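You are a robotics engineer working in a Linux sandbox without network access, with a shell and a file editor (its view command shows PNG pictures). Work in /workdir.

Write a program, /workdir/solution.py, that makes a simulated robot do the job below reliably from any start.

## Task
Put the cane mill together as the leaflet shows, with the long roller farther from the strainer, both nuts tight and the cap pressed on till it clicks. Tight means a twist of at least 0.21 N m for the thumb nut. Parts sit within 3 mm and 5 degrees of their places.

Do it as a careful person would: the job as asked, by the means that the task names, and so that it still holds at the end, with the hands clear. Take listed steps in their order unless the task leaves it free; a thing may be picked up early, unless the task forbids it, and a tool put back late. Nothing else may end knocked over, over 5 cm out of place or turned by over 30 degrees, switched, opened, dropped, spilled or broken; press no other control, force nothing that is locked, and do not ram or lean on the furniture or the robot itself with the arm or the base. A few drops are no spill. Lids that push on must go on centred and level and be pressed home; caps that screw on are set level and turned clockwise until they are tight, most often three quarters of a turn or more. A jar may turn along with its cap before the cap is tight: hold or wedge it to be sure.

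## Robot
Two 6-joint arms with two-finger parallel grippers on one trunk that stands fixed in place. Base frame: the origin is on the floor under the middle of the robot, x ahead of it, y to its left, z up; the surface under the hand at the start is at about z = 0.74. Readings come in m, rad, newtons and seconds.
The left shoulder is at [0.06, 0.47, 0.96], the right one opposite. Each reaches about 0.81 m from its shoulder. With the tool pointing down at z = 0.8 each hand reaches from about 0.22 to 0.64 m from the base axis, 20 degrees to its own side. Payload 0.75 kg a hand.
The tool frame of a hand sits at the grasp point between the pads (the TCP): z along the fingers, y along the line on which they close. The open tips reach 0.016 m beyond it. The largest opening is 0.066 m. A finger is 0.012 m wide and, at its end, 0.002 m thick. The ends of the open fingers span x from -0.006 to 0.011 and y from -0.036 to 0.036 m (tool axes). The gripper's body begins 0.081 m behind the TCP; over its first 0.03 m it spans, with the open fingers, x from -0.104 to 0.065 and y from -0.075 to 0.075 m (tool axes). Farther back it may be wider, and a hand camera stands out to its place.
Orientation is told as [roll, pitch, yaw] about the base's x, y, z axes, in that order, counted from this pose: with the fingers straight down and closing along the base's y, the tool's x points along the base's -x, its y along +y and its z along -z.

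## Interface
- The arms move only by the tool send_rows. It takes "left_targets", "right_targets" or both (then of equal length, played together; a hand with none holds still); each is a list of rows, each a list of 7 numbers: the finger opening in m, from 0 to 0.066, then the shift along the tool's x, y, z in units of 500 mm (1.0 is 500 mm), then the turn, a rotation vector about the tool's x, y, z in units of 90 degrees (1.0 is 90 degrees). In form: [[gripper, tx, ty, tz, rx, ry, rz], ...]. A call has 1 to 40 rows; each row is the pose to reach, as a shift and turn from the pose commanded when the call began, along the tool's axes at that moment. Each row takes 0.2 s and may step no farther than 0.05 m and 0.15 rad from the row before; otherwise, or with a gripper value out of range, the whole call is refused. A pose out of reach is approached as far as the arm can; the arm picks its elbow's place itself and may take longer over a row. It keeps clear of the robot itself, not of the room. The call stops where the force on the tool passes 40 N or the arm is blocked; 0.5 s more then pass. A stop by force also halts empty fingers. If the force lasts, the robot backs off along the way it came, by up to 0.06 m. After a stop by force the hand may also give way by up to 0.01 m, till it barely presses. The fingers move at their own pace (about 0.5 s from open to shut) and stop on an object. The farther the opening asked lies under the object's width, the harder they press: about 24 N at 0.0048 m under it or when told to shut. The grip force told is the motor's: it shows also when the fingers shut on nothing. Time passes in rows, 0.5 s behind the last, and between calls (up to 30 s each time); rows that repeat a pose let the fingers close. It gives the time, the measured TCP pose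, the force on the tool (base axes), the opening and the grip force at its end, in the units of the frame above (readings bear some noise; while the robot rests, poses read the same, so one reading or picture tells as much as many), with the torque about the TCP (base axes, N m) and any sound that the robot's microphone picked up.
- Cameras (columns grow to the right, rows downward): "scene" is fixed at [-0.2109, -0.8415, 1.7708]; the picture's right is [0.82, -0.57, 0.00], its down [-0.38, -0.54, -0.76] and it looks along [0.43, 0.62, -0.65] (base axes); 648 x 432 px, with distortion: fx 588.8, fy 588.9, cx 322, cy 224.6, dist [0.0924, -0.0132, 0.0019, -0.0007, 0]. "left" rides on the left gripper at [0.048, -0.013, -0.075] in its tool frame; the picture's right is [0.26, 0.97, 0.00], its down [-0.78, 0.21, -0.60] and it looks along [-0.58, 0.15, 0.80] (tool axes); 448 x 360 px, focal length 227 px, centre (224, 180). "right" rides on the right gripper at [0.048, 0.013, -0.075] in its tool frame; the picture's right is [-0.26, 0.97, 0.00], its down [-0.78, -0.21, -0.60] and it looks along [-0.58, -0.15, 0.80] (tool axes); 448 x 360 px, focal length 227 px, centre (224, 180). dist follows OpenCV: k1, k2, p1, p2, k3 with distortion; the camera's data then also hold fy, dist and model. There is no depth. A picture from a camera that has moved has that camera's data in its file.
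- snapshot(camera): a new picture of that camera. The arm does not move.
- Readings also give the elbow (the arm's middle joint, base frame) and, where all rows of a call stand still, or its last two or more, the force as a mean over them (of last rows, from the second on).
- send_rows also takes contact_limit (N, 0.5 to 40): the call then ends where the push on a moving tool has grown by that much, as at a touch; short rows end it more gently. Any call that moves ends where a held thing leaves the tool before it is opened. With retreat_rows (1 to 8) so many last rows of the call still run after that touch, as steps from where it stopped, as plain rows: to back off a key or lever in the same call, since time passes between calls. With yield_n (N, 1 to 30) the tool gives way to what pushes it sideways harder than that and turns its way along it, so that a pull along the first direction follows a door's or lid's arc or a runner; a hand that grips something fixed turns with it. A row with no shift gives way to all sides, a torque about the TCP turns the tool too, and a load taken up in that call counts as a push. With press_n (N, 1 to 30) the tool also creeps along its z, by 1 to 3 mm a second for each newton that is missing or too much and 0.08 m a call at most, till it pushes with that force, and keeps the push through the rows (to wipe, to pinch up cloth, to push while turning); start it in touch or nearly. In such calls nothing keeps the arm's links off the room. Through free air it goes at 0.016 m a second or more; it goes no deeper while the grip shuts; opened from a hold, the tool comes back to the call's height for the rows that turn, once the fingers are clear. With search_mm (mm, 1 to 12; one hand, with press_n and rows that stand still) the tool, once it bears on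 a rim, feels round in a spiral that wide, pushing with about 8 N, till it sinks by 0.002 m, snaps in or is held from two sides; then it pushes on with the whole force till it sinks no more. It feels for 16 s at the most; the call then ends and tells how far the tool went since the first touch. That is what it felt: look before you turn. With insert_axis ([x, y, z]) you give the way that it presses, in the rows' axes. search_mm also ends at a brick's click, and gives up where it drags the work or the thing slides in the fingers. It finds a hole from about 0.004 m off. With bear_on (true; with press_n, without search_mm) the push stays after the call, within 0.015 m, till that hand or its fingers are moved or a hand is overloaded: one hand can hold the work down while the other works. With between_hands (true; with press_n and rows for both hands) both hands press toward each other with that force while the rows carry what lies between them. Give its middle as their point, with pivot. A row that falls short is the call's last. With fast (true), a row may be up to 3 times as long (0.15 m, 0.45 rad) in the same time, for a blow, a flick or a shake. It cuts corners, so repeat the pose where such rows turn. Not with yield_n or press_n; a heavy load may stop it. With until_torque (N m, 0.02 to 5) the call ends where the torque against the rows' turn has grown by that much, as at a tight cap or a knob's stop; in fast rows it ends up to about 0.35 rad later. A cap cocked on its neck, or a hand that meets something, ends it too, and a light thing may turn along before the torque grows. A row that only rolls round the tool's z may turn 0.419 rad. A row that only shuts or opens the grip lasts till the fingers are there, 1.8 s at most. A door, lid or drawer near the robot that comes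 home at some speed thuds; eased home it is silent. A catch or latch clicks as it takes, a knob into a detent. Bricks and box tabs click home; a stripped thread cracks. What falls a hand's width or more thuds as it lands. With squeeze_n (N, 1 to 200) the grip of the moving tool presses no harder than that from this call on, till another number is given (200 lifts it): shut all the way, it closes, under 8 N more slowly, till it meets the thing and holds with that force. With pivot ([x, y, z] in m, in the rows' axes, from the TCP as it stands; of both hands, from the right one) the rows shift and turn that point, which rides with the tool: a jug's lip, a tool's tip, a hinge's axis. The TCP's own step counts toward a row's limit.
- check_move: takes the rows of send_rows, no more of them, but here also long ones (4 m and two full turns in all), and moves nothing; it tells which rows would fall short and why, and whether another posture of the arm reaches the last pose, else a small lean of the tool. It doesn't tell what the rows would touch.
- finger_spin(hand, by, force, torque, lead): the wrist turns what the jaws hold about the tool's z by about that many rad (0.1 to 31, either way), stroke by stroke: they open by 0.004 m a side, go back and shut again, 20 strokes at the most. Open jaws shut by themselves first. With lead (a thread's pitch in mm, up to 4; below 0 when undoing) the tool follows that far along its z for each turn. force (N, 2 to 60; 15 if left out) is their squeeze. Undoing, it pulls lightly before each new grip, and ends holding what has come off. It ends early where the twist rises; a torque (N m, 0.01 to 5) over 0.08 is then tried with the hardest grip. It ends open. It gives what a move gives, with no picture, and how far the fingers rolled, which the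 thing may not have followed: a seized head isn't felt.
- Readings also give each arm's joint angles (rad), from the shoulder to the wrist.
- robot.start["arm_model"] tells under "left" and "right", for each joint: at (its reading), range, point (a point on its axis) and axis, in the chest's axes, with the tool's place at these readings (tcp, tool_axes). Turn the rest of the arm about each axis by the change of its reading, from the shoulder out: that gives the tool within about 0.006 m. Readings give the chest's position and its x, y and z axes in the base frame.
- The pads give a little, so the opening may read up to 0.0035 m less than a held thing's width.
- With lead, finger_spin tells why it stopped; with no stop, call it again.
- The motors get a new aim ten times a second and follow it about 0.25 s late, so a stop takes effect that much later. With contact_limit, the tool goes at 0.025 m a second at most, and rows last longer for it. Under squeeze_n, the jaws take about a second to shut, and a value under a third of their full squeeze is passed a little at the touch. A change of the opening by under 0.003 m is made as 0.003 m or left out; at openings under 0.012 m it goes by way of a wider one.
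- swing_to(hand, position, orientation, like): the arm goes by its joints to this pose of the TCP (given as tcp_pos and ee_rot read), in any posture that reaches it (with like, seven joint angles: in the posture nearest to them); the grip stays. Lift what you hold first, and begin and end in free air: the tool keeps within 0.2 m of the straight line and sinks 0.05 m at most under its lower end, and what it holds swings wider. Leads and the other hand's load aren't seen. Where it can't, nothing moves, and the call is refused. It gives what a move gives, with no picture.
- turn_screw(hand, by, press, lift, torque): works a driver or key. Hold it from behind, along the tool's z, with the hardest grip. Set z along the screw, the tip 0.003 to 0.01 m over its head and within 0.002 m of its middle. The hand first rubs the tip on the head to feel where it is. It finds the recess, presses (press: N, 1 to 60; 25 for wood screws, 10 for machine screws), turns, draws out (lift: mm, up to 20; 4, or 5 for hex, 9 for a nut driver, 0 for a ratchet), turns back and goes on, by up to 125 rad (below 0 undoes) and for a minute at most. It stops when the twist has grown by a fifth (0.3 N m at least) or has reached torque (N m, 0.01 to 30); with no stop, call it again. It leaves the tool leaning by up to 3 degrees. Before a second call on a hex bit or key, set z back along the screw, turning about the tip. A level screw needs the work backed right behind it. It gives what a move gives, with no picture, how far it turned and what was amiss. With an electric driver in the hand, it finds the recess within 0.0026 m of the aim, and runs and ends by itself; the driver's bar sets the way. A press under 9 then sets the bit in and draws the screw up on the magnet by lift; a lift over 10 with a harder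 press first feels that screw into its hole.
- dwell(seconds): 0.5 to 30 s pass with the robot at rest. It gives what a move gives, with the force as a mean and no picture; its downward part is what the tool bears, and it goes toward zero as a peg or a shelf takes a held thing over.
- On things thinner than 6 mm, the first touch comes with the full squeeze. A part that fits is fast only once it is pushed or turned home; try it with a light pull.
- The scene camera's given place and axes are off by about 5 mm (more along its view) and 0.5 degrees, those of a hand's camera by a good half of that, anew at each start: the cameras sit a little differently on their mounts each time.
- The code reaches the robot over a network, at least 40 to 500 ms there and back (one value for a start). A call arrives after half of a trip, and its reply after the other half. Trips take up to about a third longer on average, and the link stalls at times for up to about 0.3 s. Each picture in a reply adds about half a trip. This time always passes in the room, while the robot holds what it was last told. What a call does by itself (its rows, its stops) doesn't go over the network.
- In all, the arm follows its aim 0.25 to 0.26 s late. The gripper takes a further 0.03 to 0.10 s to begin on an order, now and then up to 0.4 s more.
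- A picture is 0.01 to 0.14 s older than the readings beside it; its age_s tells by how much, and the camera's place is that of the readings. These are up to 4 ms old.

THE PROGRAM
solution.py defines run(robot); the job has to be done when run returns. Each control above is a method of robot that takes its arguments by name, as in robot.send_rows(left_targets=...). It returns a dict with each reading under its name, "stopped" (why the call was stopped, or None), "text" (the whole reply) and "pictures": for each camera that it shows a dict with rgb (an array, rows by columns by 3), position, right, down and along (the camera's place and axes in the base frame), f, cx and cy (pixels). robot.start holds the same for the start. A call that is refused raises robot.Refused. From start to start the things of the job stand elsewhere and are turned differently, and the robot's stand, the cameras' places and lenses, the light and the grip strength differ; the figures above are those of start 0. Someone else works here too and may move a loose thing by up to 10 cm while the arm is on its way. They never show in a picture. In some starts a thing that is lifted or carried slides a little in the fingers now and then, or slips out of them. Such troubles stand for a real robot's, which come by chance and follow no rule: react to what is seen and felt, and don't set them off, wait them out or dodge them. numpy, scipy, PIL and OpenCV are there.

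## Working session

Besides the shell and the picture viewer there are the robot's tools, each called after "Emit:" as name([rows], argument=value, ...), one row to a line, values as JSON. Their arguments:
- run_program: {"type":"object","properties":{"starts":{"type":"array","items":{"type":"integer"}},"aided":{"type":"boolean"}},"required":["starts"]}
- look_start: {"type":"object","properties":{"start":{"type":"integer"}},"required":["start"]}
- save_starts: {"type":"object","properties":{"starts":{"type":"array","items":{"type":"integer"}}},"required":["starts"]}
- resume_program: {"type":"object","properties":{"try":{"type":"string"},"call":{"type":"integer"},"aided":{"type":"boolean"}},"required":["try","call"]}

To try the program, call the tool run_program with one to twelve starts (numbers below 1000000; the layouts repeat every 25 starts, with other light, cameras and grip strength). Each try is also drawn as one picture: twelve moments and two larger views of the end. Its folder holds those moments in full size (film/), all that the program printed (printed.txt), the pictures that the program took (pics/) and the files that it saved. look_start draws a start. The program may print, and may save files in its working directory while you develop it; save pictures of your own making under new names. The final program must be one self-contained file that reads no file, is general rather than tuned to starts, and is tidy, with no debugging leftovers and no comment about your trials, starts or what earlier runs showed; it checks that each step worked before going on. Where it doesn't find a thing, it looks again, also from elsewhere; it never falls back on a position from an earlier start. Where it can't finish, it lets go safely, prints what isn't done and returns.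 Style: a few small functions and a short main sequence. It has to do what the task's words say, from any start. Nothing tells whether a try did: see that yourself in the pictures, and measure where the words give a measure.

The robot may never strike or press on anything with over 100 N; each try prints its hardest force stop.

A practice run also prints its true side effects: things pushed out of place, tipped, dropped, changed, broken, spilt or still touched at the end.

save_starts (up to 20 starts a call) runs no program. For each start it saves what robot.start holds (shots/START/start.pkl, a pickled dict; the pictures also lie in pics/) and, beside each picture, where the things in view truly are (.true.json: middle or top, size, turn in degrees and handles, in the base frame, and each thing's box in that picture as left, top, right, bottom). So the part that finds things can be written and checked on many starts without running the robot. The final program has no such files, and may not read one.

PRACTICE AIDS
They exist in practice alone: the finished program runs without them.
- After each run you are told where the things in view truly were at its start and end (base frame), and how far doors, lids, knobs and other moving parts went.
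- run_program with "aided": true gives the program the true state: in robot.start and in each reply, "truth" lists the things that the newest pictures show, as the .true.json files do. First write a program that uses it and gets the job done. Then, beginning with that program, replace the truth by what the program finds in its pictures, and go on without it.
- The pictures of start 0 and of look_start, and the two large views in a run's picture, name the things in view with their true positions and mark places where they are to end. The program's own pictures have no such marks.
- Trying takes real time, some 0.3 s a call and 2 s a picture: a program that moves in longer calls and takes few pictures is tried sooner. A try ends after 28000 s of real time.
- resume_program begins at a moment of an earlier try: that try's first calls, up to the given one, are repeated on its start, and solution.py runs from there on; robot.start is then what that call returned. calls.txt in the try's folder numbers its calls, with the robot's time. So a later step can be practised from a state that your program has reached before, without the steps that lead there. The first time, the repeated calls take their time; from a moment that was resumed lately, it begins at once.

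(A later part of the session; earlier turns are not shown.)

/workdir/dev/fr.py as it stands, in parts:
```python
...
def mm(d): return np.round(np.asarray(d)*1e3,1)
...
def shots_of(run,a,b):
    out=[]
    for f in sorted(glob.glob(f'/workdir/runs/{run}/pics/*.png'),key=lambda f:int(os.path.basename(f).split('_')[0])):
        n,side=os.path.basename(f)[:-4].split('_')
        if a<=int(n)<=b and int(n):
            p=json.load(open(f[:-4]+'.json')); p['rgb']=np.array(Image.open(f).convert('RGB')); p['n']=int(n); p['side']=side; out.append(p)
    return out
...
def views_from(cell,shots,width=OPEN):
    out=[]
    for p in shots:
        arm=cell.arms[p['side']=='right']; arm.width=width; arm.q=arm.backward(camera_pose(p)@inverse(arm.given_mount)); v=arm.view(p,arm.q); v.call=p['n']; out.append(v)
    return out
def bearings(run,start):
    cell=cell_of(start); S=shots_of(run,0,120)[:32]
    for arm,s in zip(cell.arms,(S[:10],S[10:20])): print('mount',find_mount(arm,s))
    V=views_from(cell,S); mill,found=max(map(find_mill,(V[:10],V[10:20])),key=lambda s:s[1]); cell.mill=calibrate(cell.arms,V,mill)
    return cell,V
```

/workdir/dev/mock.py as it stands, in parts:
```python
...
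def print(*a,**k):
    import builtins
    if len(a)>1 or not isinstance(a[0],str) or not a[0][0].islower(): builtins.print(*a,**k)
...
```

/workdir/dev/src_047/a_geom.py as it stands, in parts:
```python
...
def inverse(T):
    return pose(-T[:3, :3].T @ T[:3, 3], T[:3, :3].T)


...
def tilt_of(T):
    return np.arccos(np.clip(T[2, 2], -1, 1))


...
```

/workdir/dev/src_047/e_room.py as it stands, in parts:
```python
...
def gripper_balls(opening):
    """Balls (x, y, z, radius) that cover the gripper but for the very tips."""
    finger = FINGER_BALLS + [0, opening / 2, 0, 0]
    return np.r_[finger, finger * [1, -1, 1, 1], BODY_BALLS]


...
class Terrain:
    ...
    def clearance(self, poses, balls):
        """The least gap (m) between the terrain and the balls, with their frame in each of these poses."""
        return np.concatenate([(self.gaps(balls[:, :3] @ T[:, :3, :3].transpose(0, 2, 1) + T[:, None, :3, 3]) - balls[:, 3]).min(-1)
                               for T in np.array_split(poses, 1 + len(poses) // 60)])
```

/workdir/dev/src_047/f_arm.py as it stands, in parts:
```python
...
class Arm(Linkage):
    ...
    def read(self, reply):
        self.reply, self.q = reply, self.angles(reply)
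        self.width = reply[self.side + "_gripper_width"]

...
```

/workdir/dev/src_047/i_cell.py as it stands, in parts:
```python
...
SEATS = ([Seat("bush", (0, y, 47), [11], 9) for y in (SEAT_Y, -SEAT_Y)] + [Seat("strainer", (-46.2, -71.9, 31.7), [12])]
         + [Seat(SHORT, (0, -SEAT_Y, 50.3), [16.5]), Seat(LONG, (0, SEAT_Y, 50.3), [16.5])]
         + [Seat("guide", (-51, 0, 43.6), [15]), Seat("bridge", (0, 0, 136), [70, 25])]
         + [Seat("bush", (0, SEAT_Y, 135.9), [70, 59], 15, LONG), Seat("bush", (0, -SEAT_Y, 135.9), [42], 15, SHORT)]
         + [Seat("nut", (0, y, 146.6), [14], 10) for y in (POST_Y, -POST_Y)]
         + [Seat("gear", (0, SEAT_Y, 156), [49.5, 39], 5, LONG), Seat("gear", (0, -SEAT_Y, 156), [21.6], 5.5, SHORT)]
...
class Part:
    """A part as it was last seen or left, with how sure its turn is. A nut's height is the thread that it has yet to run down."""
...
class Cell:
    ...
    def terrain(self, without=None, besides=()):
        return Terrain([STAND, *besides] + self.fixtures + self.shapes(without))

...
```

View /workdir/v/a.png

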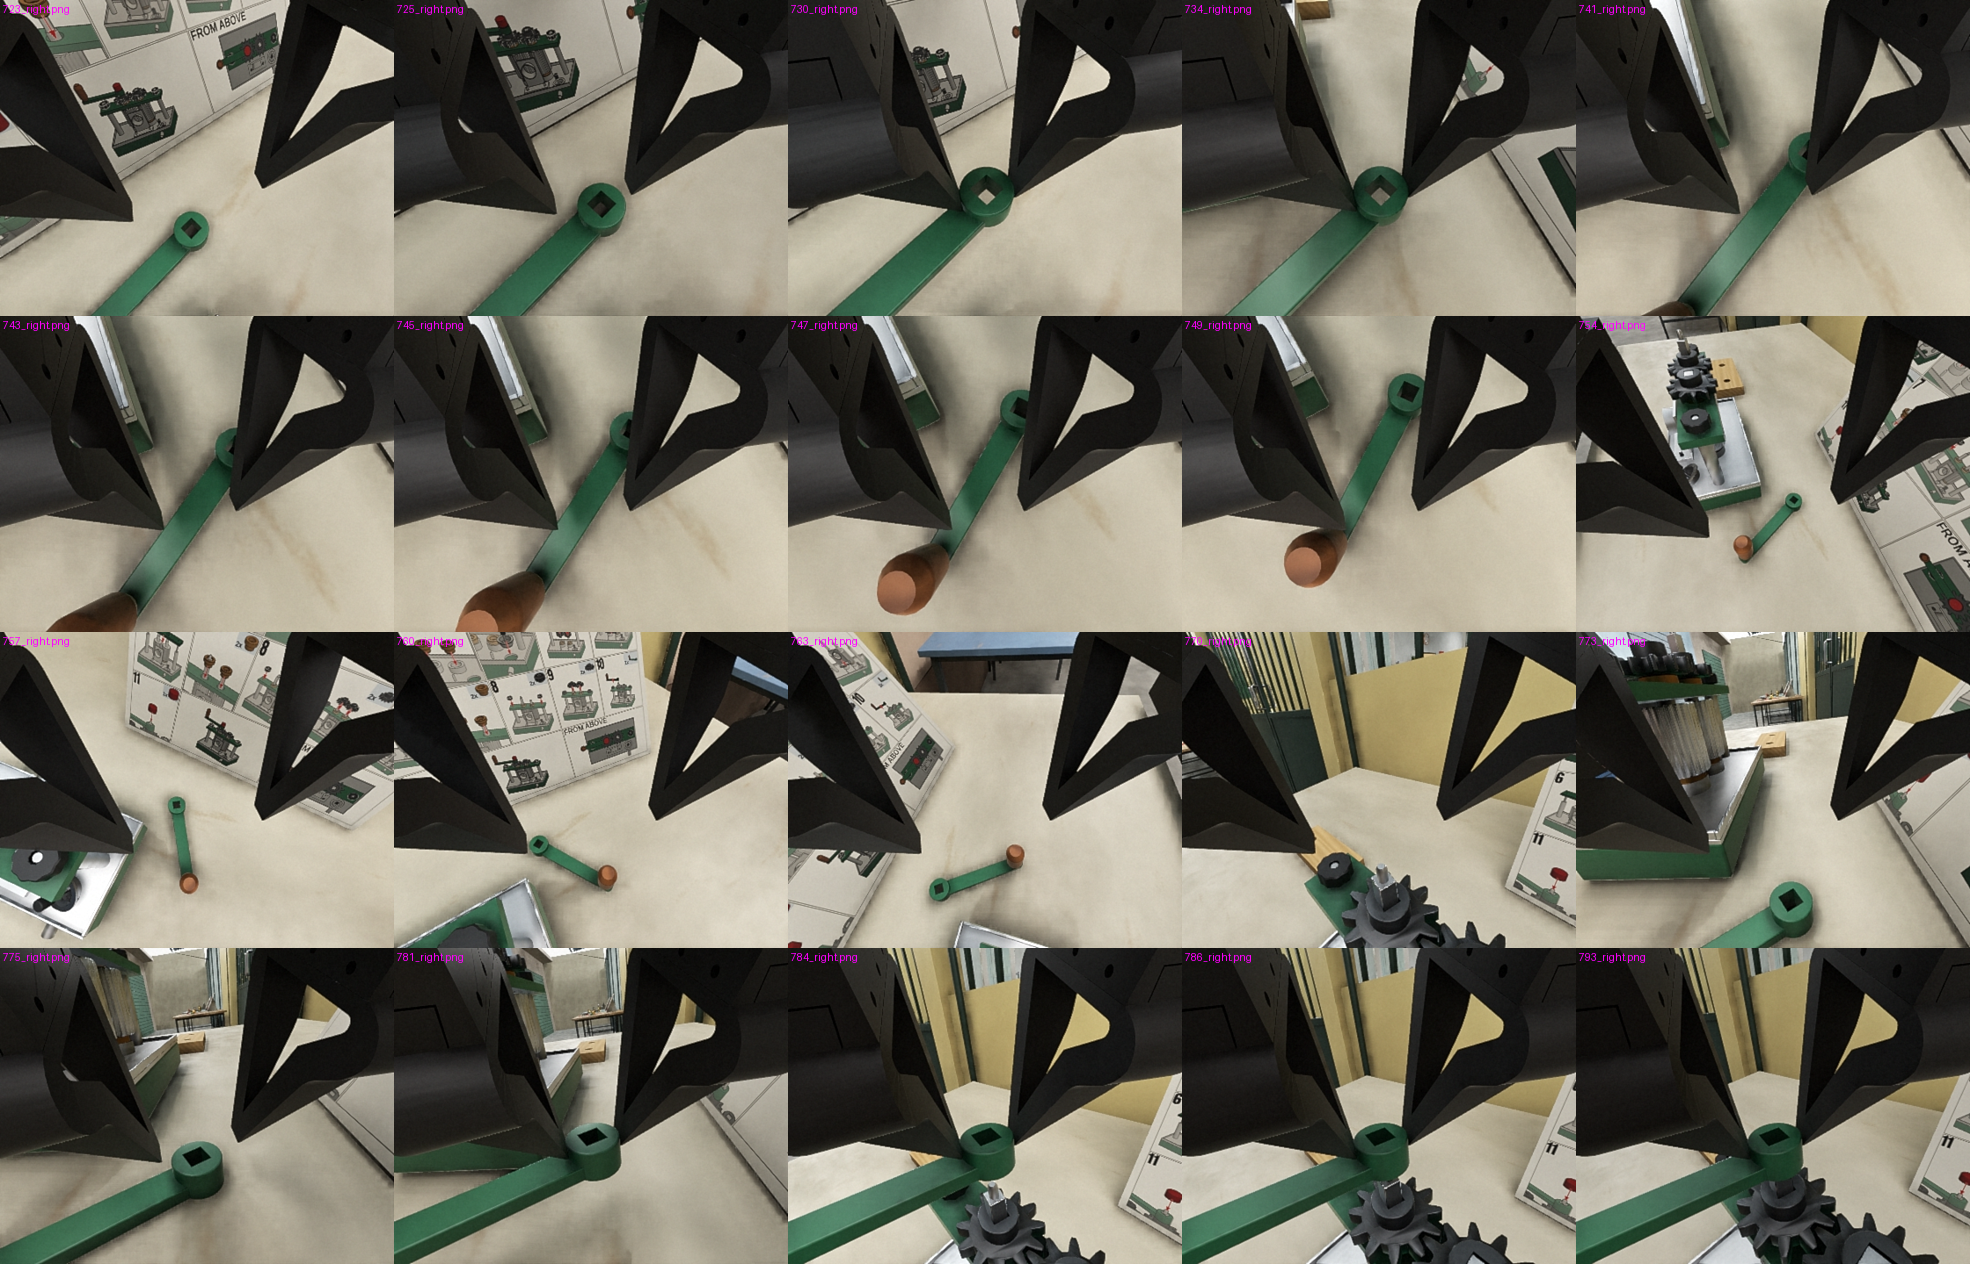

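```bash
cd /workdir && grep -v '# dbg' src/f_arm.py
```

```text
# ---------------------------------------------------------------- moving an arm

OPEN = 0.066
PAD = np.array([3.5, 0, 11]) * MM
ROW_SHIFT, ROW_TURN, MOST_ROWS, SETTLING_ROWS = 0.049, 0.147, 40, 3
STIFFNESS, STRAIN_SHARES = np.array([43, 265, 227, 40, 37, 10]), np.array([1, 1, 0.85, 1, 0.6, 0])
RUNG, RUNGS = 0.02, (0, 1, 3, 5, 8, 11, 14)
# The elbow's angle when it is straight, the least that it is ever sent to, and the least that it lifts to.
STRAIGHT_ELBOW, LEAST_BEND, LIFTING_BEND = 0.2, 0.33, 0.4
REVERSAL_COSTS, FOLDING = np.array([3, 20, 14, 0, 0, 0]), np.array([0, -0.5, 1, 0, -0.5, 0])
# The turn after which a joint surely slides, and by how much the pose commanded may drift from one move to the next.
LONG_RUN, DRIFT = 0.03, np.diag(np.repeat([0.0002, 0.0005], 3) ** 2)


def bent(q, least):
    """The joint angles with the elbow bent by this much at least, and the tool about where it was."""
    return q + max(least - q[2], 0) * FOLDING


class Arm(Linkage):
    """Moves the tool to true poses, allowing for the slack that friction leaves in each joint."""

    def __init__(self, robot, side):
        super().__init__(robot.start, side)
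        self.robot, self.opening, self.burden, self.clicked = robot, OPEN, 0.0, False
        self.read(robot.start)
        self.reset()

    def reset(self):
        """Starts afresh from the readings, which tell the pose commanded only roughly."""
        (self.heading, self.bias, self.runs), self.wanted, self.aim = np.zeros((3, 6)), self.q, self.q
        self.doubt = 0.015 ** 2 * self.fixed_jacobian() @ self.fixed_jacobian().T + DRIFT

    def fixed_jacobian(self):
        return self.jacobian(self.q, apply(inverse(self.forward(self.q)), self.shoulder))

    def read(self, reply):
        self.reply, self.q = reply, self.angles(reply)
        self.width = reply[self.side + "_gripper_width"]

    @property
    def tool(self):
        return self.true_pose(self.q)

    def slack(self, q, heading):
        """How far the joints stay from their aim while they turn this way."""
        lever = self.loads(q)
        middle = np.array([0, 0.044 * lever[1], 0.018 * lever[2], 0, 0.001, 0])
        play = np.array([0.0018, 0.002 + 0.033 * lever[1], 0.0063, 0.0013, 0.0028, 0.0024])
        sag = -self.jacobian(q)[2] * self.burden / STIFFNESS
        return self.bias + middle + sag - heading * (play + np.abs(sag) * [0, 0.49, 0.2, 0.1, 0.1, 0])

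    def heading_for(self, q):
        heading = np.where(np.abs(q - self.wanted) > 0.0003, np.sign(q - self.wanted), self.heading)
        return np.maximum(heading, [-1, 1 if self.burden and self.steepest > -np.inf else -1, -1, -1, -1, -1])

    def steps(self, start, end, pace):
        """Joint angles from start to end, no more than a part of a row's length apart."""
        gap = difference(self.forward(end), self.forward(start))
        most = np.where(np.arange(6) == 2, 0.25 * np.clip(min(start[2], end[2]) - STRAIGHT_ELBOW, 0.1, 0.8), 0.2)
        count = 1 + int(max(np.linalg.norm(gap[:3]) / ROW_SHIFT, np.linalg.norm(gap[3:]) / ROW_TURN, *np.abs(end - start) / most) / pace)
        while True:
            angles = np.linspace(start, end, count + 1)
            poses = [self.forward(q) for q in angles]
            gaps = np.array([difference(a, b) for a, b in zip(poses, poses[1:])]).reshape(-1, 2, 3)
            if np.all(np.linalg.norm(gaps, axis=2) < [ROW_SHIFT, ROW_TURN]):
                return list(angles[1:])
            count += 1

    def send(self, aims, openings, **options):
        origin = inverse(self.forward(self.aim))
        shifts = [origin @ self.forward(aim) for aim in aims]
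        rows = [[opening, *T[:3, 3] / 0.5, *rotvec(T) / (np.pi / 2)] for opening, T in zip(openings, shifts)]
        try:
            self.read(self.robot.send_rows(**{self.side + "_targets": np.array(rows, float).tolist()}, **options))
        except self.robot.Refused as refusal:
            raise Setback(f"a move was refused: {refusal}") from None
        self.aim, self.opening = aims[-1], openings[-1]
        self.clicked |= any(sound in str(self.reply.get("heard")) for sound in ("click", "snap"))
        stopped = self.reply["stopped"] or ("the arm fell short" if "out of reach" in self.reply["text"] else None)
        if self.q[2] < STRAIGHT_ELBOW - 0.04:
            stopped = self.refold()
        if stopped:
            self.reset()
        return stopped

    def refold(self):
        """Brings an elbow that has swung past straight back to its usual side."""
        q = bent(self.q, 0.6) - [0, 0.04, 0, 0, 0, 0]
        T = self.forward(q)
        orientation = Rotation.from_matrix(T[:3, :3] @ FINGERS_DOWN.T).as_euler("xyz")
        with contextlib.suppress(self.robot.Refused):
            self.read(self.robot.swing_to(hand=self.side, position=T[:3, 3].tolist(), orientation=orientation.tolist(),
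                                          like=np.insert(q * self.signs, 2, 0).tolist()))
        return "the elbow swung past straight"

    def follow(self, path, opening=None, pace=0.8, free=True, **options):
        """Goes through joint readings. In free air, the readings at the end correct the aim."""
        aims, opening, self.runs = [self.aim], self.opening if opening is None else opening, np.zeros(6)
        self.bias = self.bias * ((np.ptp([self.wanted, *path], axis=0) < LONG_RUN) | (self.burden > 0))
        for q in path:
            q = np.clip(bent(q, LEAST_BEND), *(self.limits + np.outer([1, -2, 1, 1, 1, 1], [0.015, -0.015])).T)
            heading = self.heading_for(q)
            self.heading, self.runs = heading, self.runs * (heading == self.heading) + (q - self.wanted) * heading
            taut = self.wanted - self.slack(self.wanted, self.heading)
            if np.abs(taut - aims[-1]).max() > 0.012:
                aims += self.steps(aims[-1], taut, 1.0)
            aims += self.steps(aims[-1], q - self.slack(q, self.heading), pace)
            self.wanted = q
        aims += aims[-1:] * SETTLING_ROWS
        for first in range(1, len(aims), MOST_ROWS):
            batch = aims[first:first + MOST_ROWS]
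            if stopped := self.send(batch, [opening] * len(batch), **options):
                raise Setback(stopped)
        if free:
            self.relax()

    def glide(self, T, opening=None, step=0.02, **options):
        """Goes straight to a true pose."""
        start = self.true_pose(self.wanted)
        gap = difference(T, start)
        count = 1 + int(max(np.linalg.norm(gap[:3]) / step, np.linalg.norm(gap[3:]) / 0.1))
        return self.follow([self.readings_for(moved(start, gap[:3] * t, gap[3:] * t)) for t in np.arange(1, count + 1) / count],
                           opening, **options)

    @property
    def steepest(self):
        """The least angle that the shoulder can rise to. Overloaded, it can only hold and sink."""
        return self.q[1] if self.moment(self.q + self.misreading(self.q), self.burden) > SHOULDER_TORQUE else -np.inf

    def column(self, q):
        """Readings from q upward, a rung apart: straight up where the arm can, else in the shoulder's arc or the elbow's."""
        path, steepest = [q], self.steepest
        while len(path) <= RUNGS[-1]:
            T = self.true_pose(q)
            higher = self.backward(raised(T, RUNG)) - self.misreading(q)
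            if self.ease(higher) < -0.15 or higher[2] < min(q[2], LIFTING_BEND + 0.05) or (self.burden and higher[1] > q[1] - 0.008):
                higher = self.levelled(q - [0, RUNG / 0.55, 0, 0, 0, 0], T[2, :3])
            if higher[1] < steepest:
                higher = self.levelled(np.r_[q[:2], np.clip(q[2] - RUNG / 0.25, LIFTING_BEND, q[2]), q[3:]], T[2, :3])
            path.append(q := higher if self.ease(higher) > min(self.ease(q), -0.3) else q)
        return path

    def crossing(self, start, end, level, swerve):
        """Readings from start to end. A burdened shoulder rises first, a load is kept level, and the wrist may turn off to one side."""
        corners = [np.r_[start[0], end[1], start[2:]] if self.burden and end[1] < start[1] else start]
        corners += [np.r_[start[0] + swerve, q[1:]] for q in (corners[0], end) if swerve]
        legs = [np.linspace(a, b, int(np.ceil(np.abs(b - a).max() / 0.06)) + 1)[1:] for a, b in zip([start] + corners, corners + [end])]
        path, ups = np.concatenate(legs + [[end]]), [self.true_pose(q)[2, :3] for q in (start, end)]
        return [self.levelled(q, up) if level else q for q, up in zip(path, unit(np.linspace(*ups, len(path))))]

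    def crept(self, path):
        """A path as the arm will truly go it: under too heavy a load the shoulder creeps down."""
        creep = np.minimum(0.0015 * np.cumsum(np.clip(self.moment(np.array(path), self.burden) - SHOULDER_TORQUE - 1, 0, 2.5)), 0.05)
        return path + np.outer(creep, [0, 1, 0, 0, 0, 0])

    def risks(self, path, terrain, balls):
        """What each step of a path risks by closeness, by a joint's end, or by an overloaded shoulder having to rise."""
        path = np.array(path)
        stalls = (np.diff(path[:, 1], prepend=path[0, 1]) < -0.005) & (self.moment(path, self.burden) > SHOULDER_TORQUE + 0.3)
        ends = np.any((path < self.limits[:, 0]) | (path > self.limits[:, 1] + 0.02), 1)
        return 5 * np.exp(-self.clearance(terrain, np.array([self.true_pose(q) for q in path]), balls) / 0.008) + 10 * (stalls | ends)

    def route(self, T, terrain, load, rungs):
        """The way to a tool pose that risks least, crossing over at one of these rungs: its risk, its rise and crossing, and its descent."""
        balls = gripper_balls(OPEN) if load is None else np.r_[gripper_balls(self.width), load_balls(load)]
        up, down, ways = self.column(self.q), self.column(self.readings_for(T)), []
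        up_risks, down_risks = (np.minimum(risks, 1 + 9 * (risks > 10)) + 0.05 for risks in
                                (self.risks(up, terrain, balls), self.risks(down[::-1], terrain, balls)[::-1]))
        for swerve, i, j in itertools.product((0, 0.35, -0.35) if self.burden else (0,), rungs, rungs):
            risk = up_risks[:i + 1].sum() + down_risks[:j + 1].sum() + 4 * bool(swerve)
            if all(risk < way[0] for way in ways):
                across = self.crossing(up[i], down[j], load is not None, swerve)
                ways.append((risk + self.risks(self.crept(across), terrain, balls).sum(), up[1:i + 1] + across, down[:j][::-1]))
        return min(ways, key=lambda way: way[0])

    def hazard(self, T, terrain, load):
        """What a heavy load risks on its way to a tool pose, as the arm cannot lift it freely; 1 is too much."""
        return max(self.route(T, terrain, load, RUNGS[1:])[0] - 3, 0) / 20

    def nearest(self, T, point, moving, leeway):
        """The readings that bring a point of the tool closest to its place in pose T by these joints, and the misfit."""
        q, scale = self.wanted, 1 / np.array([0.00025] * 3 + [leeway[0], *leeway])
        for _ in range(4):
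            gap = difference(T @ pose(point), self.true_pose(q) @ pose(point)) * scale
            J = self.jacobian(q + self.misreading(q), point) * scale[:, None] * moving
            q = q + np.linalg.solve(J.T @ J + 4 * np.eye(6), J.T @ gap)
        return q, gap @ gap

    def nudge(self, T, point=PAD, leeway=(0.008, 0.02), opening=None, free=True):
        """A short, exact move of a point of the tool. The tool leans and turns a little rather than let a big joint turn back."""
        choices = []
        for big in itertools.product((1, 0), repeat=3):
            q, misfit = self.nearest(T, point, np.r_[big, 1, 1, 1], leeway)
            heading = self.heading_for(q)
            rising = 1e5 if q[1] < min(self.steepest, self.wanted[1]) - 0.0003 else 40 * (heading[1] < 0)
            choices.append((misfit + sum(big) + rising + (heading != self.heading) @ REVERSAL_COSTS, q))
        q = min(choices, key=lambda choice: choice[0])[1]
        count = 1 + int(np.linalg.norm(T[:3, 3] - self.true_pose(self.wanted)[:3, 3]) / 0.003)
        return self.follow(np.linspace(self.wanted, q, count + 1)[1:], opening, free=free)

    def swayed(self, aim, point, shifts):
        """The aim changed so that the wrist shifts a point of the tool by each of these level shifts."""
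        J = self.jacobian(self.q + self.misreading(self.q), point)[:2, 3:5]
        aims = np.tile(aim, (len(shifts), 1))
        aims[:, 3:5] += np.asarray(shifts)[:, :2] @ J @ np.linalg.inv(J.T @ J + 0.001 * np.eye(2))
        return list(aims)

    def wiggle(self, size, point):
        """Rubs a point of the tool about, quickly along the arm and slowly across it, where the arm is softer."""
        phase, outward = np.linspace(0, 2 * np.pi, 33)[1:, None], about(2, self.q[0])
        shifts = (size + 0.001) * np.sin(8 * phase) * outward[:, 0] + 2 * size * np.sin(phase) * outward[:, 1]
        aims = self.swayed(self.aim, point, shifts) + [self.aim] * SETTLING_ROWS
        return self.send(aims, [self.opening] * len(aims))

    def lean(self, force, point, sways=()):
        """Bears straight down with a point of the tool by straining each joint as that force would, and eases off.

        Meanwhile the wrist sways that point by these level shifts. Gives the tool's pose under the load.
        """
        strain = self.jacobian(self.q + self.misreading(self.q), point)[2] * -force / STIFFNESS * STRAIN_SHARES
        self.heading = np.where(np.abs(strain) > 0.004, np.sign(strain), self.heading)
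        rest = self.q - self.slack(self.q, self.heading)
        aims = self.steps(self.aim, rest, 1) + list(np.linspace(rest, rest + strain, 3 + int(force / 4))[1:])
        for aim in self.swayed(aims[-1], point, sways) if len(sways) else []:
            aims += list(np.linspace(aims[-1], aim, 4)[1:]) + [aim]
        aims += aims[-1:] * SETTLING_ROWS
        self.send(aims, [self.opening] * len(aims))
        pressed = self.tool
        aims = list(np.linspace(self.aim, self.q - self.slack(self.q, self.heading), 4)[1:])
        self.send(aims, [self.opening] * len(aims))
        self.wanted = self.q
        return pressed

    def relax(self):
        """Takes the pose that the tool has come to in free air as the one wanted.

        A Kalman filter shares out the lag between the pose commanded, which rows only shift, and the joints' friction.
        """
        J, lag = self.fixed_jacobian(), self.q - self.aim - self.slack(self.q, self.heading) + self.bias
        noise = (np.where(self.runs > LONG_RUN, 0.004, 0.02) + self.burden * np.array([0, 0.01, 0.002, 0, 0.002, 0])) ** 2
        weights = np.linalg.inv(self.doubt + J * noise @ J.T)
        friction = noise * (J.T @ weights @ J @ lag)
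        self.doubt = self.doubt - self.doubt @ weights @ self.doubt + DRIFT
        self.wanted, self.aim, self.bias, self.runs = self.q, self.aim + lag - friction, np.clip(friction, -0.04, 0.04), np.zeros(6)

    def attainable(self, descent):
        """What is left of a descent once an overloaded shoulder has crept down; at least its end, as near as can be."""
        least = self.steepest - 0.005
        return [q for q in descent if q[1] > least] or [q - 2 * (least - q[1]) * FOLDING for q in descent[-1:]]

    def grip(self, opening, rows=3):
        self.send([self.aim] * rows, [opening] * rows)

    def view(self, picture, q):
        view = View(picture, self.mount)
        view.mask = finger_mask(view, self.width)
        view.arm, view.q, view.camera = self, q, self.true_pose(q) @ self.mount
        return view

    def snapshot(self):
        picture = self.robot.snapshot(camera=self.side)["pictures"][self.side]
        self.q = self.sharpened(self.q, camera_pose(picture) @ inverse(self.given_mount))
        return picture, self.q

    def look(self):
        return self.view(*self.snapshot())
```

```bash
cd /workdir && grep -v '# dbg' src/e_room.py; cat > dev/t32.py <<'E'
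exec(open('/workdir/dev/fr.py').read())
cell,V=bearings('048_start212',212)
for s in SEATS[:13]:
    p=Part(s.kind,cell.mill@s.place); p.seat=s; cell.parts.append(p)
pickle.dump((cell.mill,[(a.mount,a.errors) for a in cell.arms]),open('/tmp/c212.pkl','wb'))
arm=cell.arms[1]; terrain=cell.terrain()
for v in views_from(cell,shots_of('048_start212',720,756),.038):
    T=v.camera@inverse(arm.mount)
    print(v.call, mm(T[:3,3]), 'tilt %.0f'%np.degrees(np.pi-tilt_of(T)), 'z',T[:3,2].round(2).tolist(),'x',T[:3,0].round(2).tolist(), 'clear',mm(terrain.clearance(T[None],gripper_balls(.038))), mm(arm.clearance(terrain,T[None],gripper_balls(.038))))
E
python dev/t32.py
```

```text
# ---------------------------------------------------------------- the gripper and the room around it (mm)

FINGER = np.array([[16, -1.2, 8.8, 0, 1.4], [0, -7.5, 12.2, 1, 8.5], [-20, -15, 16.5, 3, 18],
                   [-32, -20, 20, 4.5, 23], [-44, -25, 29, 6, 28], [-70, -22, 22, 6, 28]])


def box_points(low, high, spacing, radius):
    axes = [np.linspace(a, b, int(np.ceil((b - a) / spacing)) + 1) for a, b in zip(low, high)]
    points = np.stack(np.meshgrid(*axes), -1).reshape(-1, 3)
    points = points[np.any((points == low) | (points == high), 1)]
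    return np.c_[points, np.full(len(points), radius)]


def finger_balls(z, spacing, radius):
    _, x0, x1, y0, y1 = (np.interp(-z, -FINGER[:, 0], column) for column in FINGER.T)
    balls = box_points([x0, y0, z], [x1, y1, z], spacing, radius)
    return balls[(balls[:, 0] == x0) | (balls[:, 0] == x1) | (balls[:, 1] == y0) | (balls[:, 1] == y1)]


FINGER_BALLS = np.concatenate([finger_balls(z, 6, 0) for z in (11, 5, -1, -8)]
                              + [finger_balls(z, 10, 1.5) for z in (-16, -24, -32, -40, -48, -58)]) * MM
BODY_BALLS = np.concatenate([
    box_points([-15, -70, -94], [17, 70, -76], 14, 9), box_points([-98, -13, -120], [-30, 13, -95], 14, 13),
    box_points([30, -3, -80], [40, 3, -78], 10, 6), box_points([49, -14, -82], [57, 14, -77], 9, 11),
    [[0, 0, z, 38] for z in range(-110, -211, -20)]]) * MM


def gripper_balls(opening):
    """Balls (x, y, z, radius) that cover the gripper but for the very tips."""
    finger = FINGER_BALLS + [0, opening / 2, 0, 0]
    return np.r_[finger, finger * [1, -1, 1, 1], BODY_BALLS]


def finger_mask(view, opening):
    mask = np.zeros(view.mask.shape, np.uint8)
    corners = FINGER[:, [[1, 3, 0], [1, 4, 0], [2, 3, 0], [2, 4, 0]]] * MM + [0, opening / 2, 0]
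    for side in (1, -1):
        pixels = np.rint(view.project(corners * [1, side, 1])).astype(np.int32)
        for low, high in zip(pixels, pixels[1:]):
            cv2.fillConvexPoly(mask, cv2.convexHull(np.r_[low, high]), 1)
    return cv2.dilate(mask, np.ones((5, 5), np.uint8)) > 0


def edge_points(shape, count=1):
    a, b = shape.edges[:, :1], shape.edges[:, 1:2]
    return (a + (b - a) * (np.arange(count) / count)[:, None]).reshape(-1, 3)


def load_balls(shape):
    points = edge_points(shape, 3)
    points = points[np.unique(np.rint(points / 0.007), axis=0, return_index=True)[1]]
    return np.c_[points, np.zeros(len(points))]


class Terrain:
    """The heights of what stands on the table. A way that is free at its foot is free all the way up."""
    CELL, RINGS = 0.0015, np.array([0, 1, 2, 3, 4, 6, 8, 11, 15, 20, 26, 33, 42])

    def __init__(self, shapes, corner=(0.05, -0.72), size=(570, 960)):
        self.corner, self.size = np.array(corner), np.array(size)
        self.ground = np.full(size, TABLE_Z, np.float32)
        for shape in shapes:
            self.stamp(self.ground, shape)

    def layers(self):
        """The greatest height within each ring around each cell."""
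        heights, layers = self.ground, np.zeros((*self.size, len(self.RINGS)), np.float32)
        for ring in range(self.RINGS[-1] + 1):
            layers[..., self.RINGS == ring] = heights[..., None]
            heights = cv2.dilate(heights, cv2.getStructuringElement(cv2.MORPH_RECT if ring % 2 else cv2.MORPH_CROSS, (3, 3)))
        return layers

    def cells(self, points):
        return np.clip(np.rint((points[..., :2] - self.corner) / self.CELL), 0, self.size - 1).astype(int)

    def heights(self, points):
        return self.ground[tuple(self.cells(points).T)]

    def rest(self, places, points):
        """The height at which a thing made of these points comes to rest over each place."""
        stride = np.array([self.size[1], 1])
        index = (self.cells(places) @ stride)[:, None] + np.rint(points[:, :2] / self.CELL).astype(int) @ stride
        return np.max(np.take(self.ground, index, mode="clip") - points[:, 2].astype(np.float32), 1)

    def bears(self, shape):
        """How well a shape's place agrees with its resting on the terrain: 1 is well."""
        points = load_balls(shape)[:, :3]
        gaps = points[:, 2] - self.heights(points)
        return 1 / (1 + (max(gaps.min() - 0.002, -np.percentile(gaps, 8) - 0.002, 0) / 0.004) ** 2)

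    def stamp(self, heights, shape):
        points = edge_points(shape, 6)
        cells = self.cells(points)
        np.maximum.at(heights, tuple(cells.T), points[:, 2])
        (i0, j0), (i1, j1) = cells.min(0), cells.max(0) + 1
        grid = np.stack(np.mgrid[i0:i1, j0:j1], -1) * self.CELL + self.corner
        for planes in shape.solids:
            slope = np.where(abs(planes[:, 2]) < 1e-6, 1e-6, planes[:, 2])
            levels = (self.CELL / 2 - grid @ planes[:, :2].T - planes[:, 3]) / slope
            top, bottom = levels[..., slope > 0].min(-1), levels[..., slope < 0].max(-1)
            heights[i0:i1, j0:j1] = np.maximum(heights[i0:i1, j0:j1], np.where(top > bottom, top - self.CELL / 2, 0))

    def gaps(self, points):
        cells = self.cells(points)
        above = points[..., 2:].astype(np.float32) - self.layers[cells[..., 0], cells[..., 1]]
        beside = (np.r_[0, self.RINGS[:-1] + 0.5] * self.CELL).astype(np.float32)
        return np.sqrt((np.maximum(above, 0) ** 2 + beside ** 2).min(-1)) + np.minimum(above[..., 0], 0)

    def clearance(self, poses, balls):
        """The least gap (m) between the terrain and the balls, with their frame in each of these poses."""
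        return np.concatenate([(self.gaps(balls[:, :3] @ T[:, :3, :3].transpose(0, 2, 1) + T[:, None, :3, 3]) - balls[:, 3]).min(-1)
                               for T in np.array_split(poses, 1 + len(poses) // 60)])
mount 0.946477907934057
mount 0.9378350665315902
calib 27 rms [2.1 3.3] [425.4   2.6]
calib 27 rms [2.1 2.9] [425.7   2.8]
calib 27 rms [1.6 2.7] [425.8   3. ]
720 [424.7 -22.3 963.5] tilt 9 z [0.14, 0.06, -0.99] x [-0.86, -0.49, -0.15] clear [24.1] [24.1]
723 [ 527.4 -144.4  832. ] tilt 0 z [0.0, 0.0, -1.0] x [-0.84, 0.54, 0.0] clear [20.5] [20.5]
725 [ 536.1 -139.3  781.7] tilt 1 z [0.02, 0.01, -1.0] x [-0.85, 0.53, -0.01] clear [12.3] [12.3]
730 [ 531.5 -143.8  797.4] tilt 1 z [-0.02, -0.01, -1.0] x [-0.85, 0.53, 0.01] clear [12.3] [12.3]
734 [ 519.4 -141.4  785.6] tilt 1 z [0.01, 0.01, -1.0] x [0.01, -1.0, -0.01] clear [8.2] [8.2]
741 [ 494.9 -155.7  776.3] tilt 16 z [-0.14, -0.23, -0.96] x [-0.07, -0.97, 0.24] clear [-3.8] [-3.8]
743 [ 487.8 -164.2  776.5] tilt 19 z [-0.17, -0.28, -0.95] x [-0.11, -0.95, 0.3] clear [-3.8] [-3.8]
745 [ 481.9 -171.5  778.7] tilt 22 z [-0.2, -0.31, -0.93] x [-0.14, -0.93, 0.34] clear [-2.2] [-2.2]
747 [ 475.1 -182.4  783.6] tilt 26 z [-0.24, -0.37, -0.9] x [-0.18, -0.89, 0.41] clear [-2.2] [-2.2]
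749 [ 470.  -190.8  787.7] tilt 29 z [-0.27, -0.41, -0.87] x [-0.23, -0.85, 0.47] clear [0.8] [0.8]
754 [ 452.  -238.7  958.6] tilt 1 z [0.01, 0.01, -1.0] x [-0.08, -1.0, -0.01] clear [141.6] [141.6]
```

```bash
cd /workdir && python dev/mont.py 048_start219 4 0.9 101 103 108 122 125 129 132 136; awk '$1>=92 && $1<=128' runs/048_start219/calls.txt | awk '{printf "%s:%s%s ", $1,$2,substr($4,1,2)}'; grep -v '# dbg' src/l_survey.py | sed -n 1,75p
```

```text
# ---------------------------------------------------------------- taking stock

# Where each hand looks over the table from: its reach (m), its heading toward the middle, its tilt and its spin (degrees).
LOOKOUTS = [(0.27, 12, -5, 0), (0.27, 52, -5, 0), (0.38, 70, 3, 0), (0.38, 44, 3, 0), (0.38, 16, 3, 0), (0.5, 28, 10, 0), (0.5, 54, 14, 0),
            (0.65, 56, 33, 170), (0.65, 34, 33, 170), (0.65, 10, 33, 170)]
# Views of one place: the distance (m), the heading against the straight way, the least tilt and the spin (rad).
MILL_VIEWS = [(0.3, 0.7, 0.25, 0.5), (0.27, 0, 0.3, 1), (0.26, 0, 0.45, 0), (0.27, 0, 0.3, -1), (0.3, -0.7, 0.25, -0.5), (0.36, 0, 0.6, 0)]
STEEP_VIEWS = [(0.26, 0.9, 0, 0), (0.26, 0, -0.3, 0), (0.26, -0.9, 0, 0), (0.26, -0.2, 0.1, 1.5), (0.26, 0, 0.1, 2.8)]
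PLAINEST = ["bridge", "crank", "gear", "bush", "cap", "strainer", SHORT, LONG, "guide", "nut"]


def tour(cell, arm, tools):
    """Takes a picture from each tool pose, keeping above all that may stand on the table."""
    cell.use(arm)
    terrain, shots = Terrain([STAND, UNKNOWN] + cell.fixtures + cell.shapes()), []
    for T in tools:
        with contextlib.suppress(Setback):
            cell.travel(arm, T, terrain, rungs=RUNGS)
        shots.append(arm.snapshot())
    if arm.mount is arm.given_mount:
        find_mount(arm, [picture for picture, _ in shots])
    return [arm.view(*shot) for shot in shots]


def look_round(cell, arm):
    tools, inward, swerve = [], -np.sign(arm.shoulder[1]), cell.dice.uniform(-0.15, 0.15) * (cell.mill is not None or cell.setbacks > 0)
    for reach, *angles in LOOKOUTS:
        heading, tilt, spin = np.radians(angles) * [inward, 1, inward] + [swerve, 0, 0]
        tools.append(pose(arm.shoulder * [1, 1, 0] + about(2, heading) @ [reach, 0, 1.03], aimed(heading, tilt) @ about(2, spin)))
    return tour(cell, arm, tools)


def look_closely(cell, arm, target, choices):
    terrain, (x, y, _), tools = Terrain([UNKNOWN] + cell.fixtures + cell.shapes()), arm.outward(pose(target)), []
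    for distance, heading, tilt, spin in choices:
        axes = aimed(np.full(10, np.arctan2(y, x) + heading), tilt + 0.1 * np.arange(10)) @ about(2, spin)
        options = np.array([pose(target - R @ apply(arm.mount, unit(np.array([0, -0.3, 1])) * distance), R) for R in axes])
        options = raised(options, np.maximum(0.045 - terrain.clearance(options, gripper_balls(OPEN)), 0))
        tools += list(options[arm.ease(arm.backward(options)) > 0.4][:1])
    return tour(cell, arm, tools)


def nearest_arms(cell, place):
    return sorted(cell.arms, key=lambda arm: np.linalg.norm(place - arm.shoulder) - 0.08 * (arm is cell.busy))


def find_bearings(cell):
    """Finds the mill and learns the arms' errors from it. Gives the views taken."""
    rounds = [look_round(cell, arm) for arm in cell.arms]
    mill, found = max(map(find_mill, rounds), key=lambda sight: sight[1])
    if found < 0.4:
        raise Setback("the mill is nowhere to be seen")
    views = sum(rounds + [look_closely(cell, arm, apply(mill, 0.05 * UP), MILL_VIEWS) for arm in cell.arms[::-1]], [])
    cell.mill = calibrate(cell.arms, views, mill)
    return views


def unexplained(cell, views):
    """The room as the views show it, with all known things faded."""
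    volume = Volume(views, max(edge_points(shape)[:, 2].max() for shape in cell.shapes()) - TABLE_Z + 0.02)
    for shape, kind in zip(cell.shapes(), ["base"] + [part.kind for part in cell.parts]):
        volume.explain(shape, PAINT.get(kind, "steel"))
    if cell.table is None:
        cell.fixtures, free = find_fixtures(volume, cell.mill)
        cell.table = free[np.min([np.linalg.norm(free - arm.shoulder[:2], axis=1) for arm in cell.arms], 0) < 0.82]
    for shape in cell.fixtures + [HANDLE.at(part.pose) for part in cell.parts if part.kind == "crank"]:
        volume.explain(shape, "bronze")
    return volume


def near_misses(kind, goal):
    """How a part may sit that was let go over its seat: in it, on it or, if it is a roller, cocked."""
    leans = [tilt * np.r_[side, 0] for tilt in (0.1, 0.2, 0.3) for side in polygon(12) if kind in ROLLERS]
```

View /workdir/v/a.png

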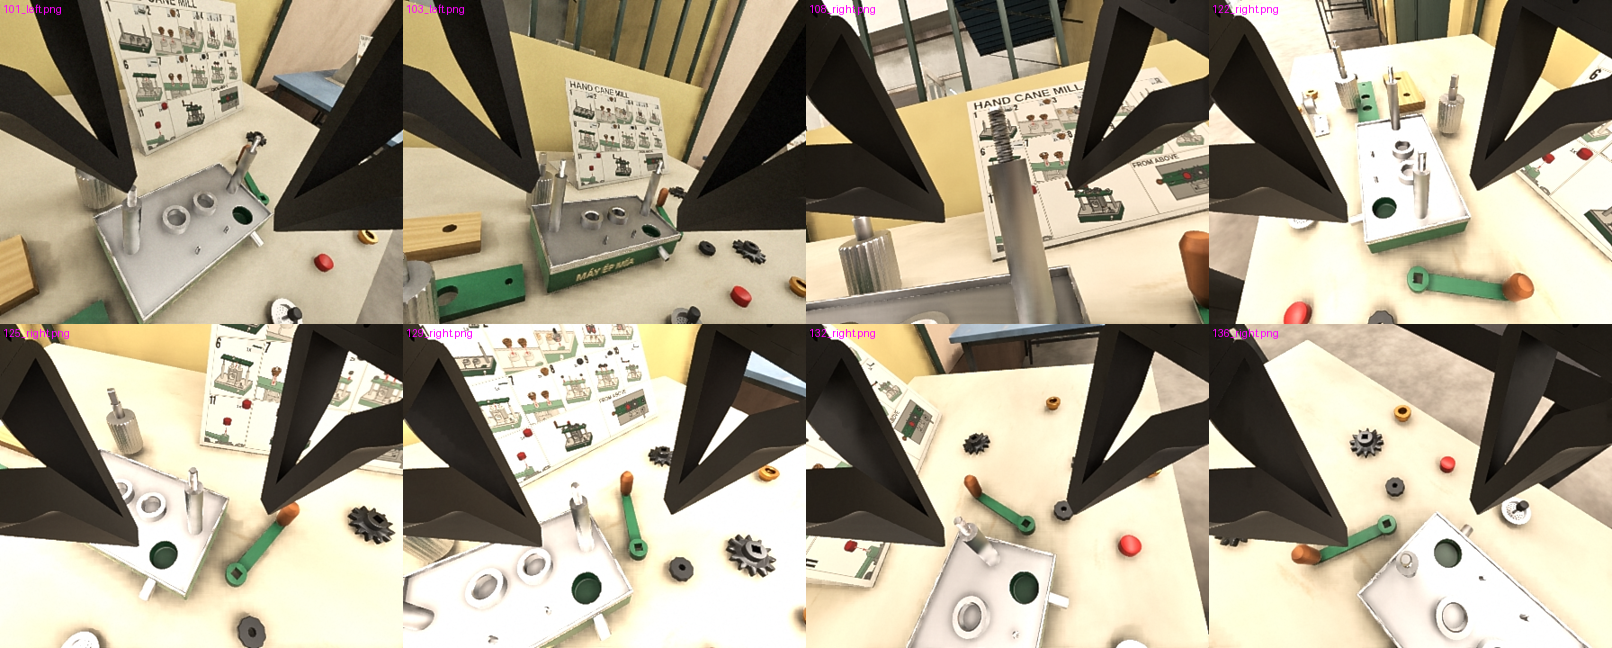

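```bash
cd /workdir && for r in 042_start119 043_start119 044_start144; do echo == $r; grep -n -i -B1 -A8 "pull\|drag" runs/$r/dbg.txt | cut -c1-200 | head -34; done; grep -n "dbg" src/o_main.py | head
```

```text
== 042_start119
27-96 #ck 0 real 344
28:96 ===== DRAG right [-26.6 -24.3   0. ] score 1.12 41
29-96  travel risk 4.6 34 8
30:103   pull 8.0 [-3.3 -0.5  1.4] 37.8 
31:104   pull 16.0 [-16.8  -1.8   3.1] 35.0 
32-105 STOPPED stopped in row 5 (right hand): the held thing left the tool; the commanded pose is now the measured one ['stopped in row 5 (right hand): the held thing left the tool; the commanded pose
33-105 SETBACK stopped in row 5 (right hand): the held thing left the tool; the commanded pose is now the measured one
34-122  recheck mill [-1.9 -1.5  0.1 -1.2  2.2 -5. ] f 0.60 1778
35-122 #ck 0 real 403
36:122 ===== DRAG right [-26.6 -24.3   0. ] score 1.12 41
37-122  travel risk 4.6 34 8
38:129   pull 8.0 [-1.1 -0.3  0.6] 37.8 
39:130   pull 16.0 [-8.8 -1.6  2.5] 37.8 
40-131 STOPPED stopped in row 6 (right hand): the held thing left the tool; the commanded pose is now the measured one ['stopped in row 6 (right hand): the held thing left the tool; the commanded pose
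41-131 SETBACK stopped in row 6 (right hand): the held thing left the tool; the commanded pose is now the measured one
42-148  recheck mill [ -2.1  -2.5  -0.2  -0.9   1.  -10.4] f 0.58 1765
43-148 #ck 0 real 459
44-148 ===== bush right seat score 1.75 w 31.5 from [ 356.7 -293.3  739.5] tilts [41, 41] t 459.7
45-148  travel risk 0.3 16 1
46-151  see [-0.1  0.5  0.6 -0.5  1.8 -1.2] f 0.80
47-153  see [-0.2 -0.3 -0.2  3.1  0.4 -0.5] f 0.78
== 043_start119
27-95 #ck 0 real 430
28:95 ===== DRAG right [-805.7 -592.4    0. ] score 1.87 53
29-95  travel risk 2.0 31 5
30:102   pull 8.0 [-4.  -1.4  0.3] 17.7 
31:103   pull 16.0 [-11.8  -4.    0.7] 17.7 
32:104   pull 24.0 [-19.6  -6.8   1.2] 17.7 
33:105   pull 32.0 [-26.8  -9.8   1.5] 17.7 
34:106   pull 38.6 [-33.4 -12.6   1.8] 17.7 
35-124  recheck mill [  1.5  -0.3  -0.1  -3.    0.2 -27.5] f 0.55 1977
36-124 #ck 0 real 492
37-124 ===== bush right seat score 1.50 w 31.5 from [ 528.7 -467.1  738.3] tilts [35, 35] t 389.4
38-124  travel risk 0.4 95 1
39-129  see [ 1.1  0.5  1.3  1.6  3.1 -4.3] f 0.74
40-131  see [-0.6  0.2 -0.6 -1.2 -0.1  0.3] f 0.73
41-133  grasp err [-0.6 -0.5 -0.4 -0.7  9.6 -7.1]
42-133   TRUTH [0.533, -0.463, 0.75] -27.0 0 [0.74, 0.759]
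== 044_start144
20-80 #ck 0 real 256
21:80 ===== DRAG right [-807.4 -590.     0. ] score 1.87 53
22-81  travel risk 2.0 20 5
23:88   pull 8.0 [-4.9 -1.7  0.8] 17.9 
24:89   pull 16.0 [-12.2  -4.1   1. ] 17.9 
25:90   pull 24.0 [-20.2  -6.8   1.3] 17.9 
26:91   pull 32.0 [-28.  -10.    1.5] 17.9 
27:92   pull 37.5 [-32.6 -11.7   2. ] 17.7 
28-110  recheck mill [  1.7  -0.3  -1.    1.7  -0.7 -25.3] f 0.63 1948
29-110 #ck 0 real 332
30-110 ===== bush right seat score 1.50 w 31.5 from [ 356.5 -294.   742.7] tilts [35, 35] t 315.2
31-110  travel risk 0.6 99 3
32-115  see [ 3.2 -0.7 -1.7  0.   1.   7. ] f 0.73
33-117  see [-0.4  0.2 -0.9  0.5  1.   0.4] f 0.77
34-118  grasp err [  0.4   0.3  -0.1  -3.9 -10.7   1.9]
35-118   TRUTH [0.36, -0.289, 0.75] 138.0 0 [0.74, 0.759]
25:    P('===== DRAG', arm.side, mm(way), 'score %.2f' % _, round(180 - np.degrees(tilt_of(tool))))  # dbg
37:        P('  pull', mm(pull), mm(apply(arm.tool, PAD) - apply(start, PAD)), mm(arm.width), extra(arm.reply))  # dbg
57:    P('=====', plan.part.kind, plan.arm.side, 'seat' if plan.seat else 'RELAY', 'score %.2f' % plan.score, 'w', mm(plan.grip.width), 'from', mm(plan.start[:3, 3]), 'tilts', [round(180 - np.degrees(tilt_of(T @ plan.tool))) for T in (plan.start, plan.goal)], 't', plan.arm.reply['time_s'])  # dbg
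133:            P('SETBACK', trouble if isinstance(trouble, Setback) else traceback.format_exc().replace(chr(10), '|'))  # dbg
```

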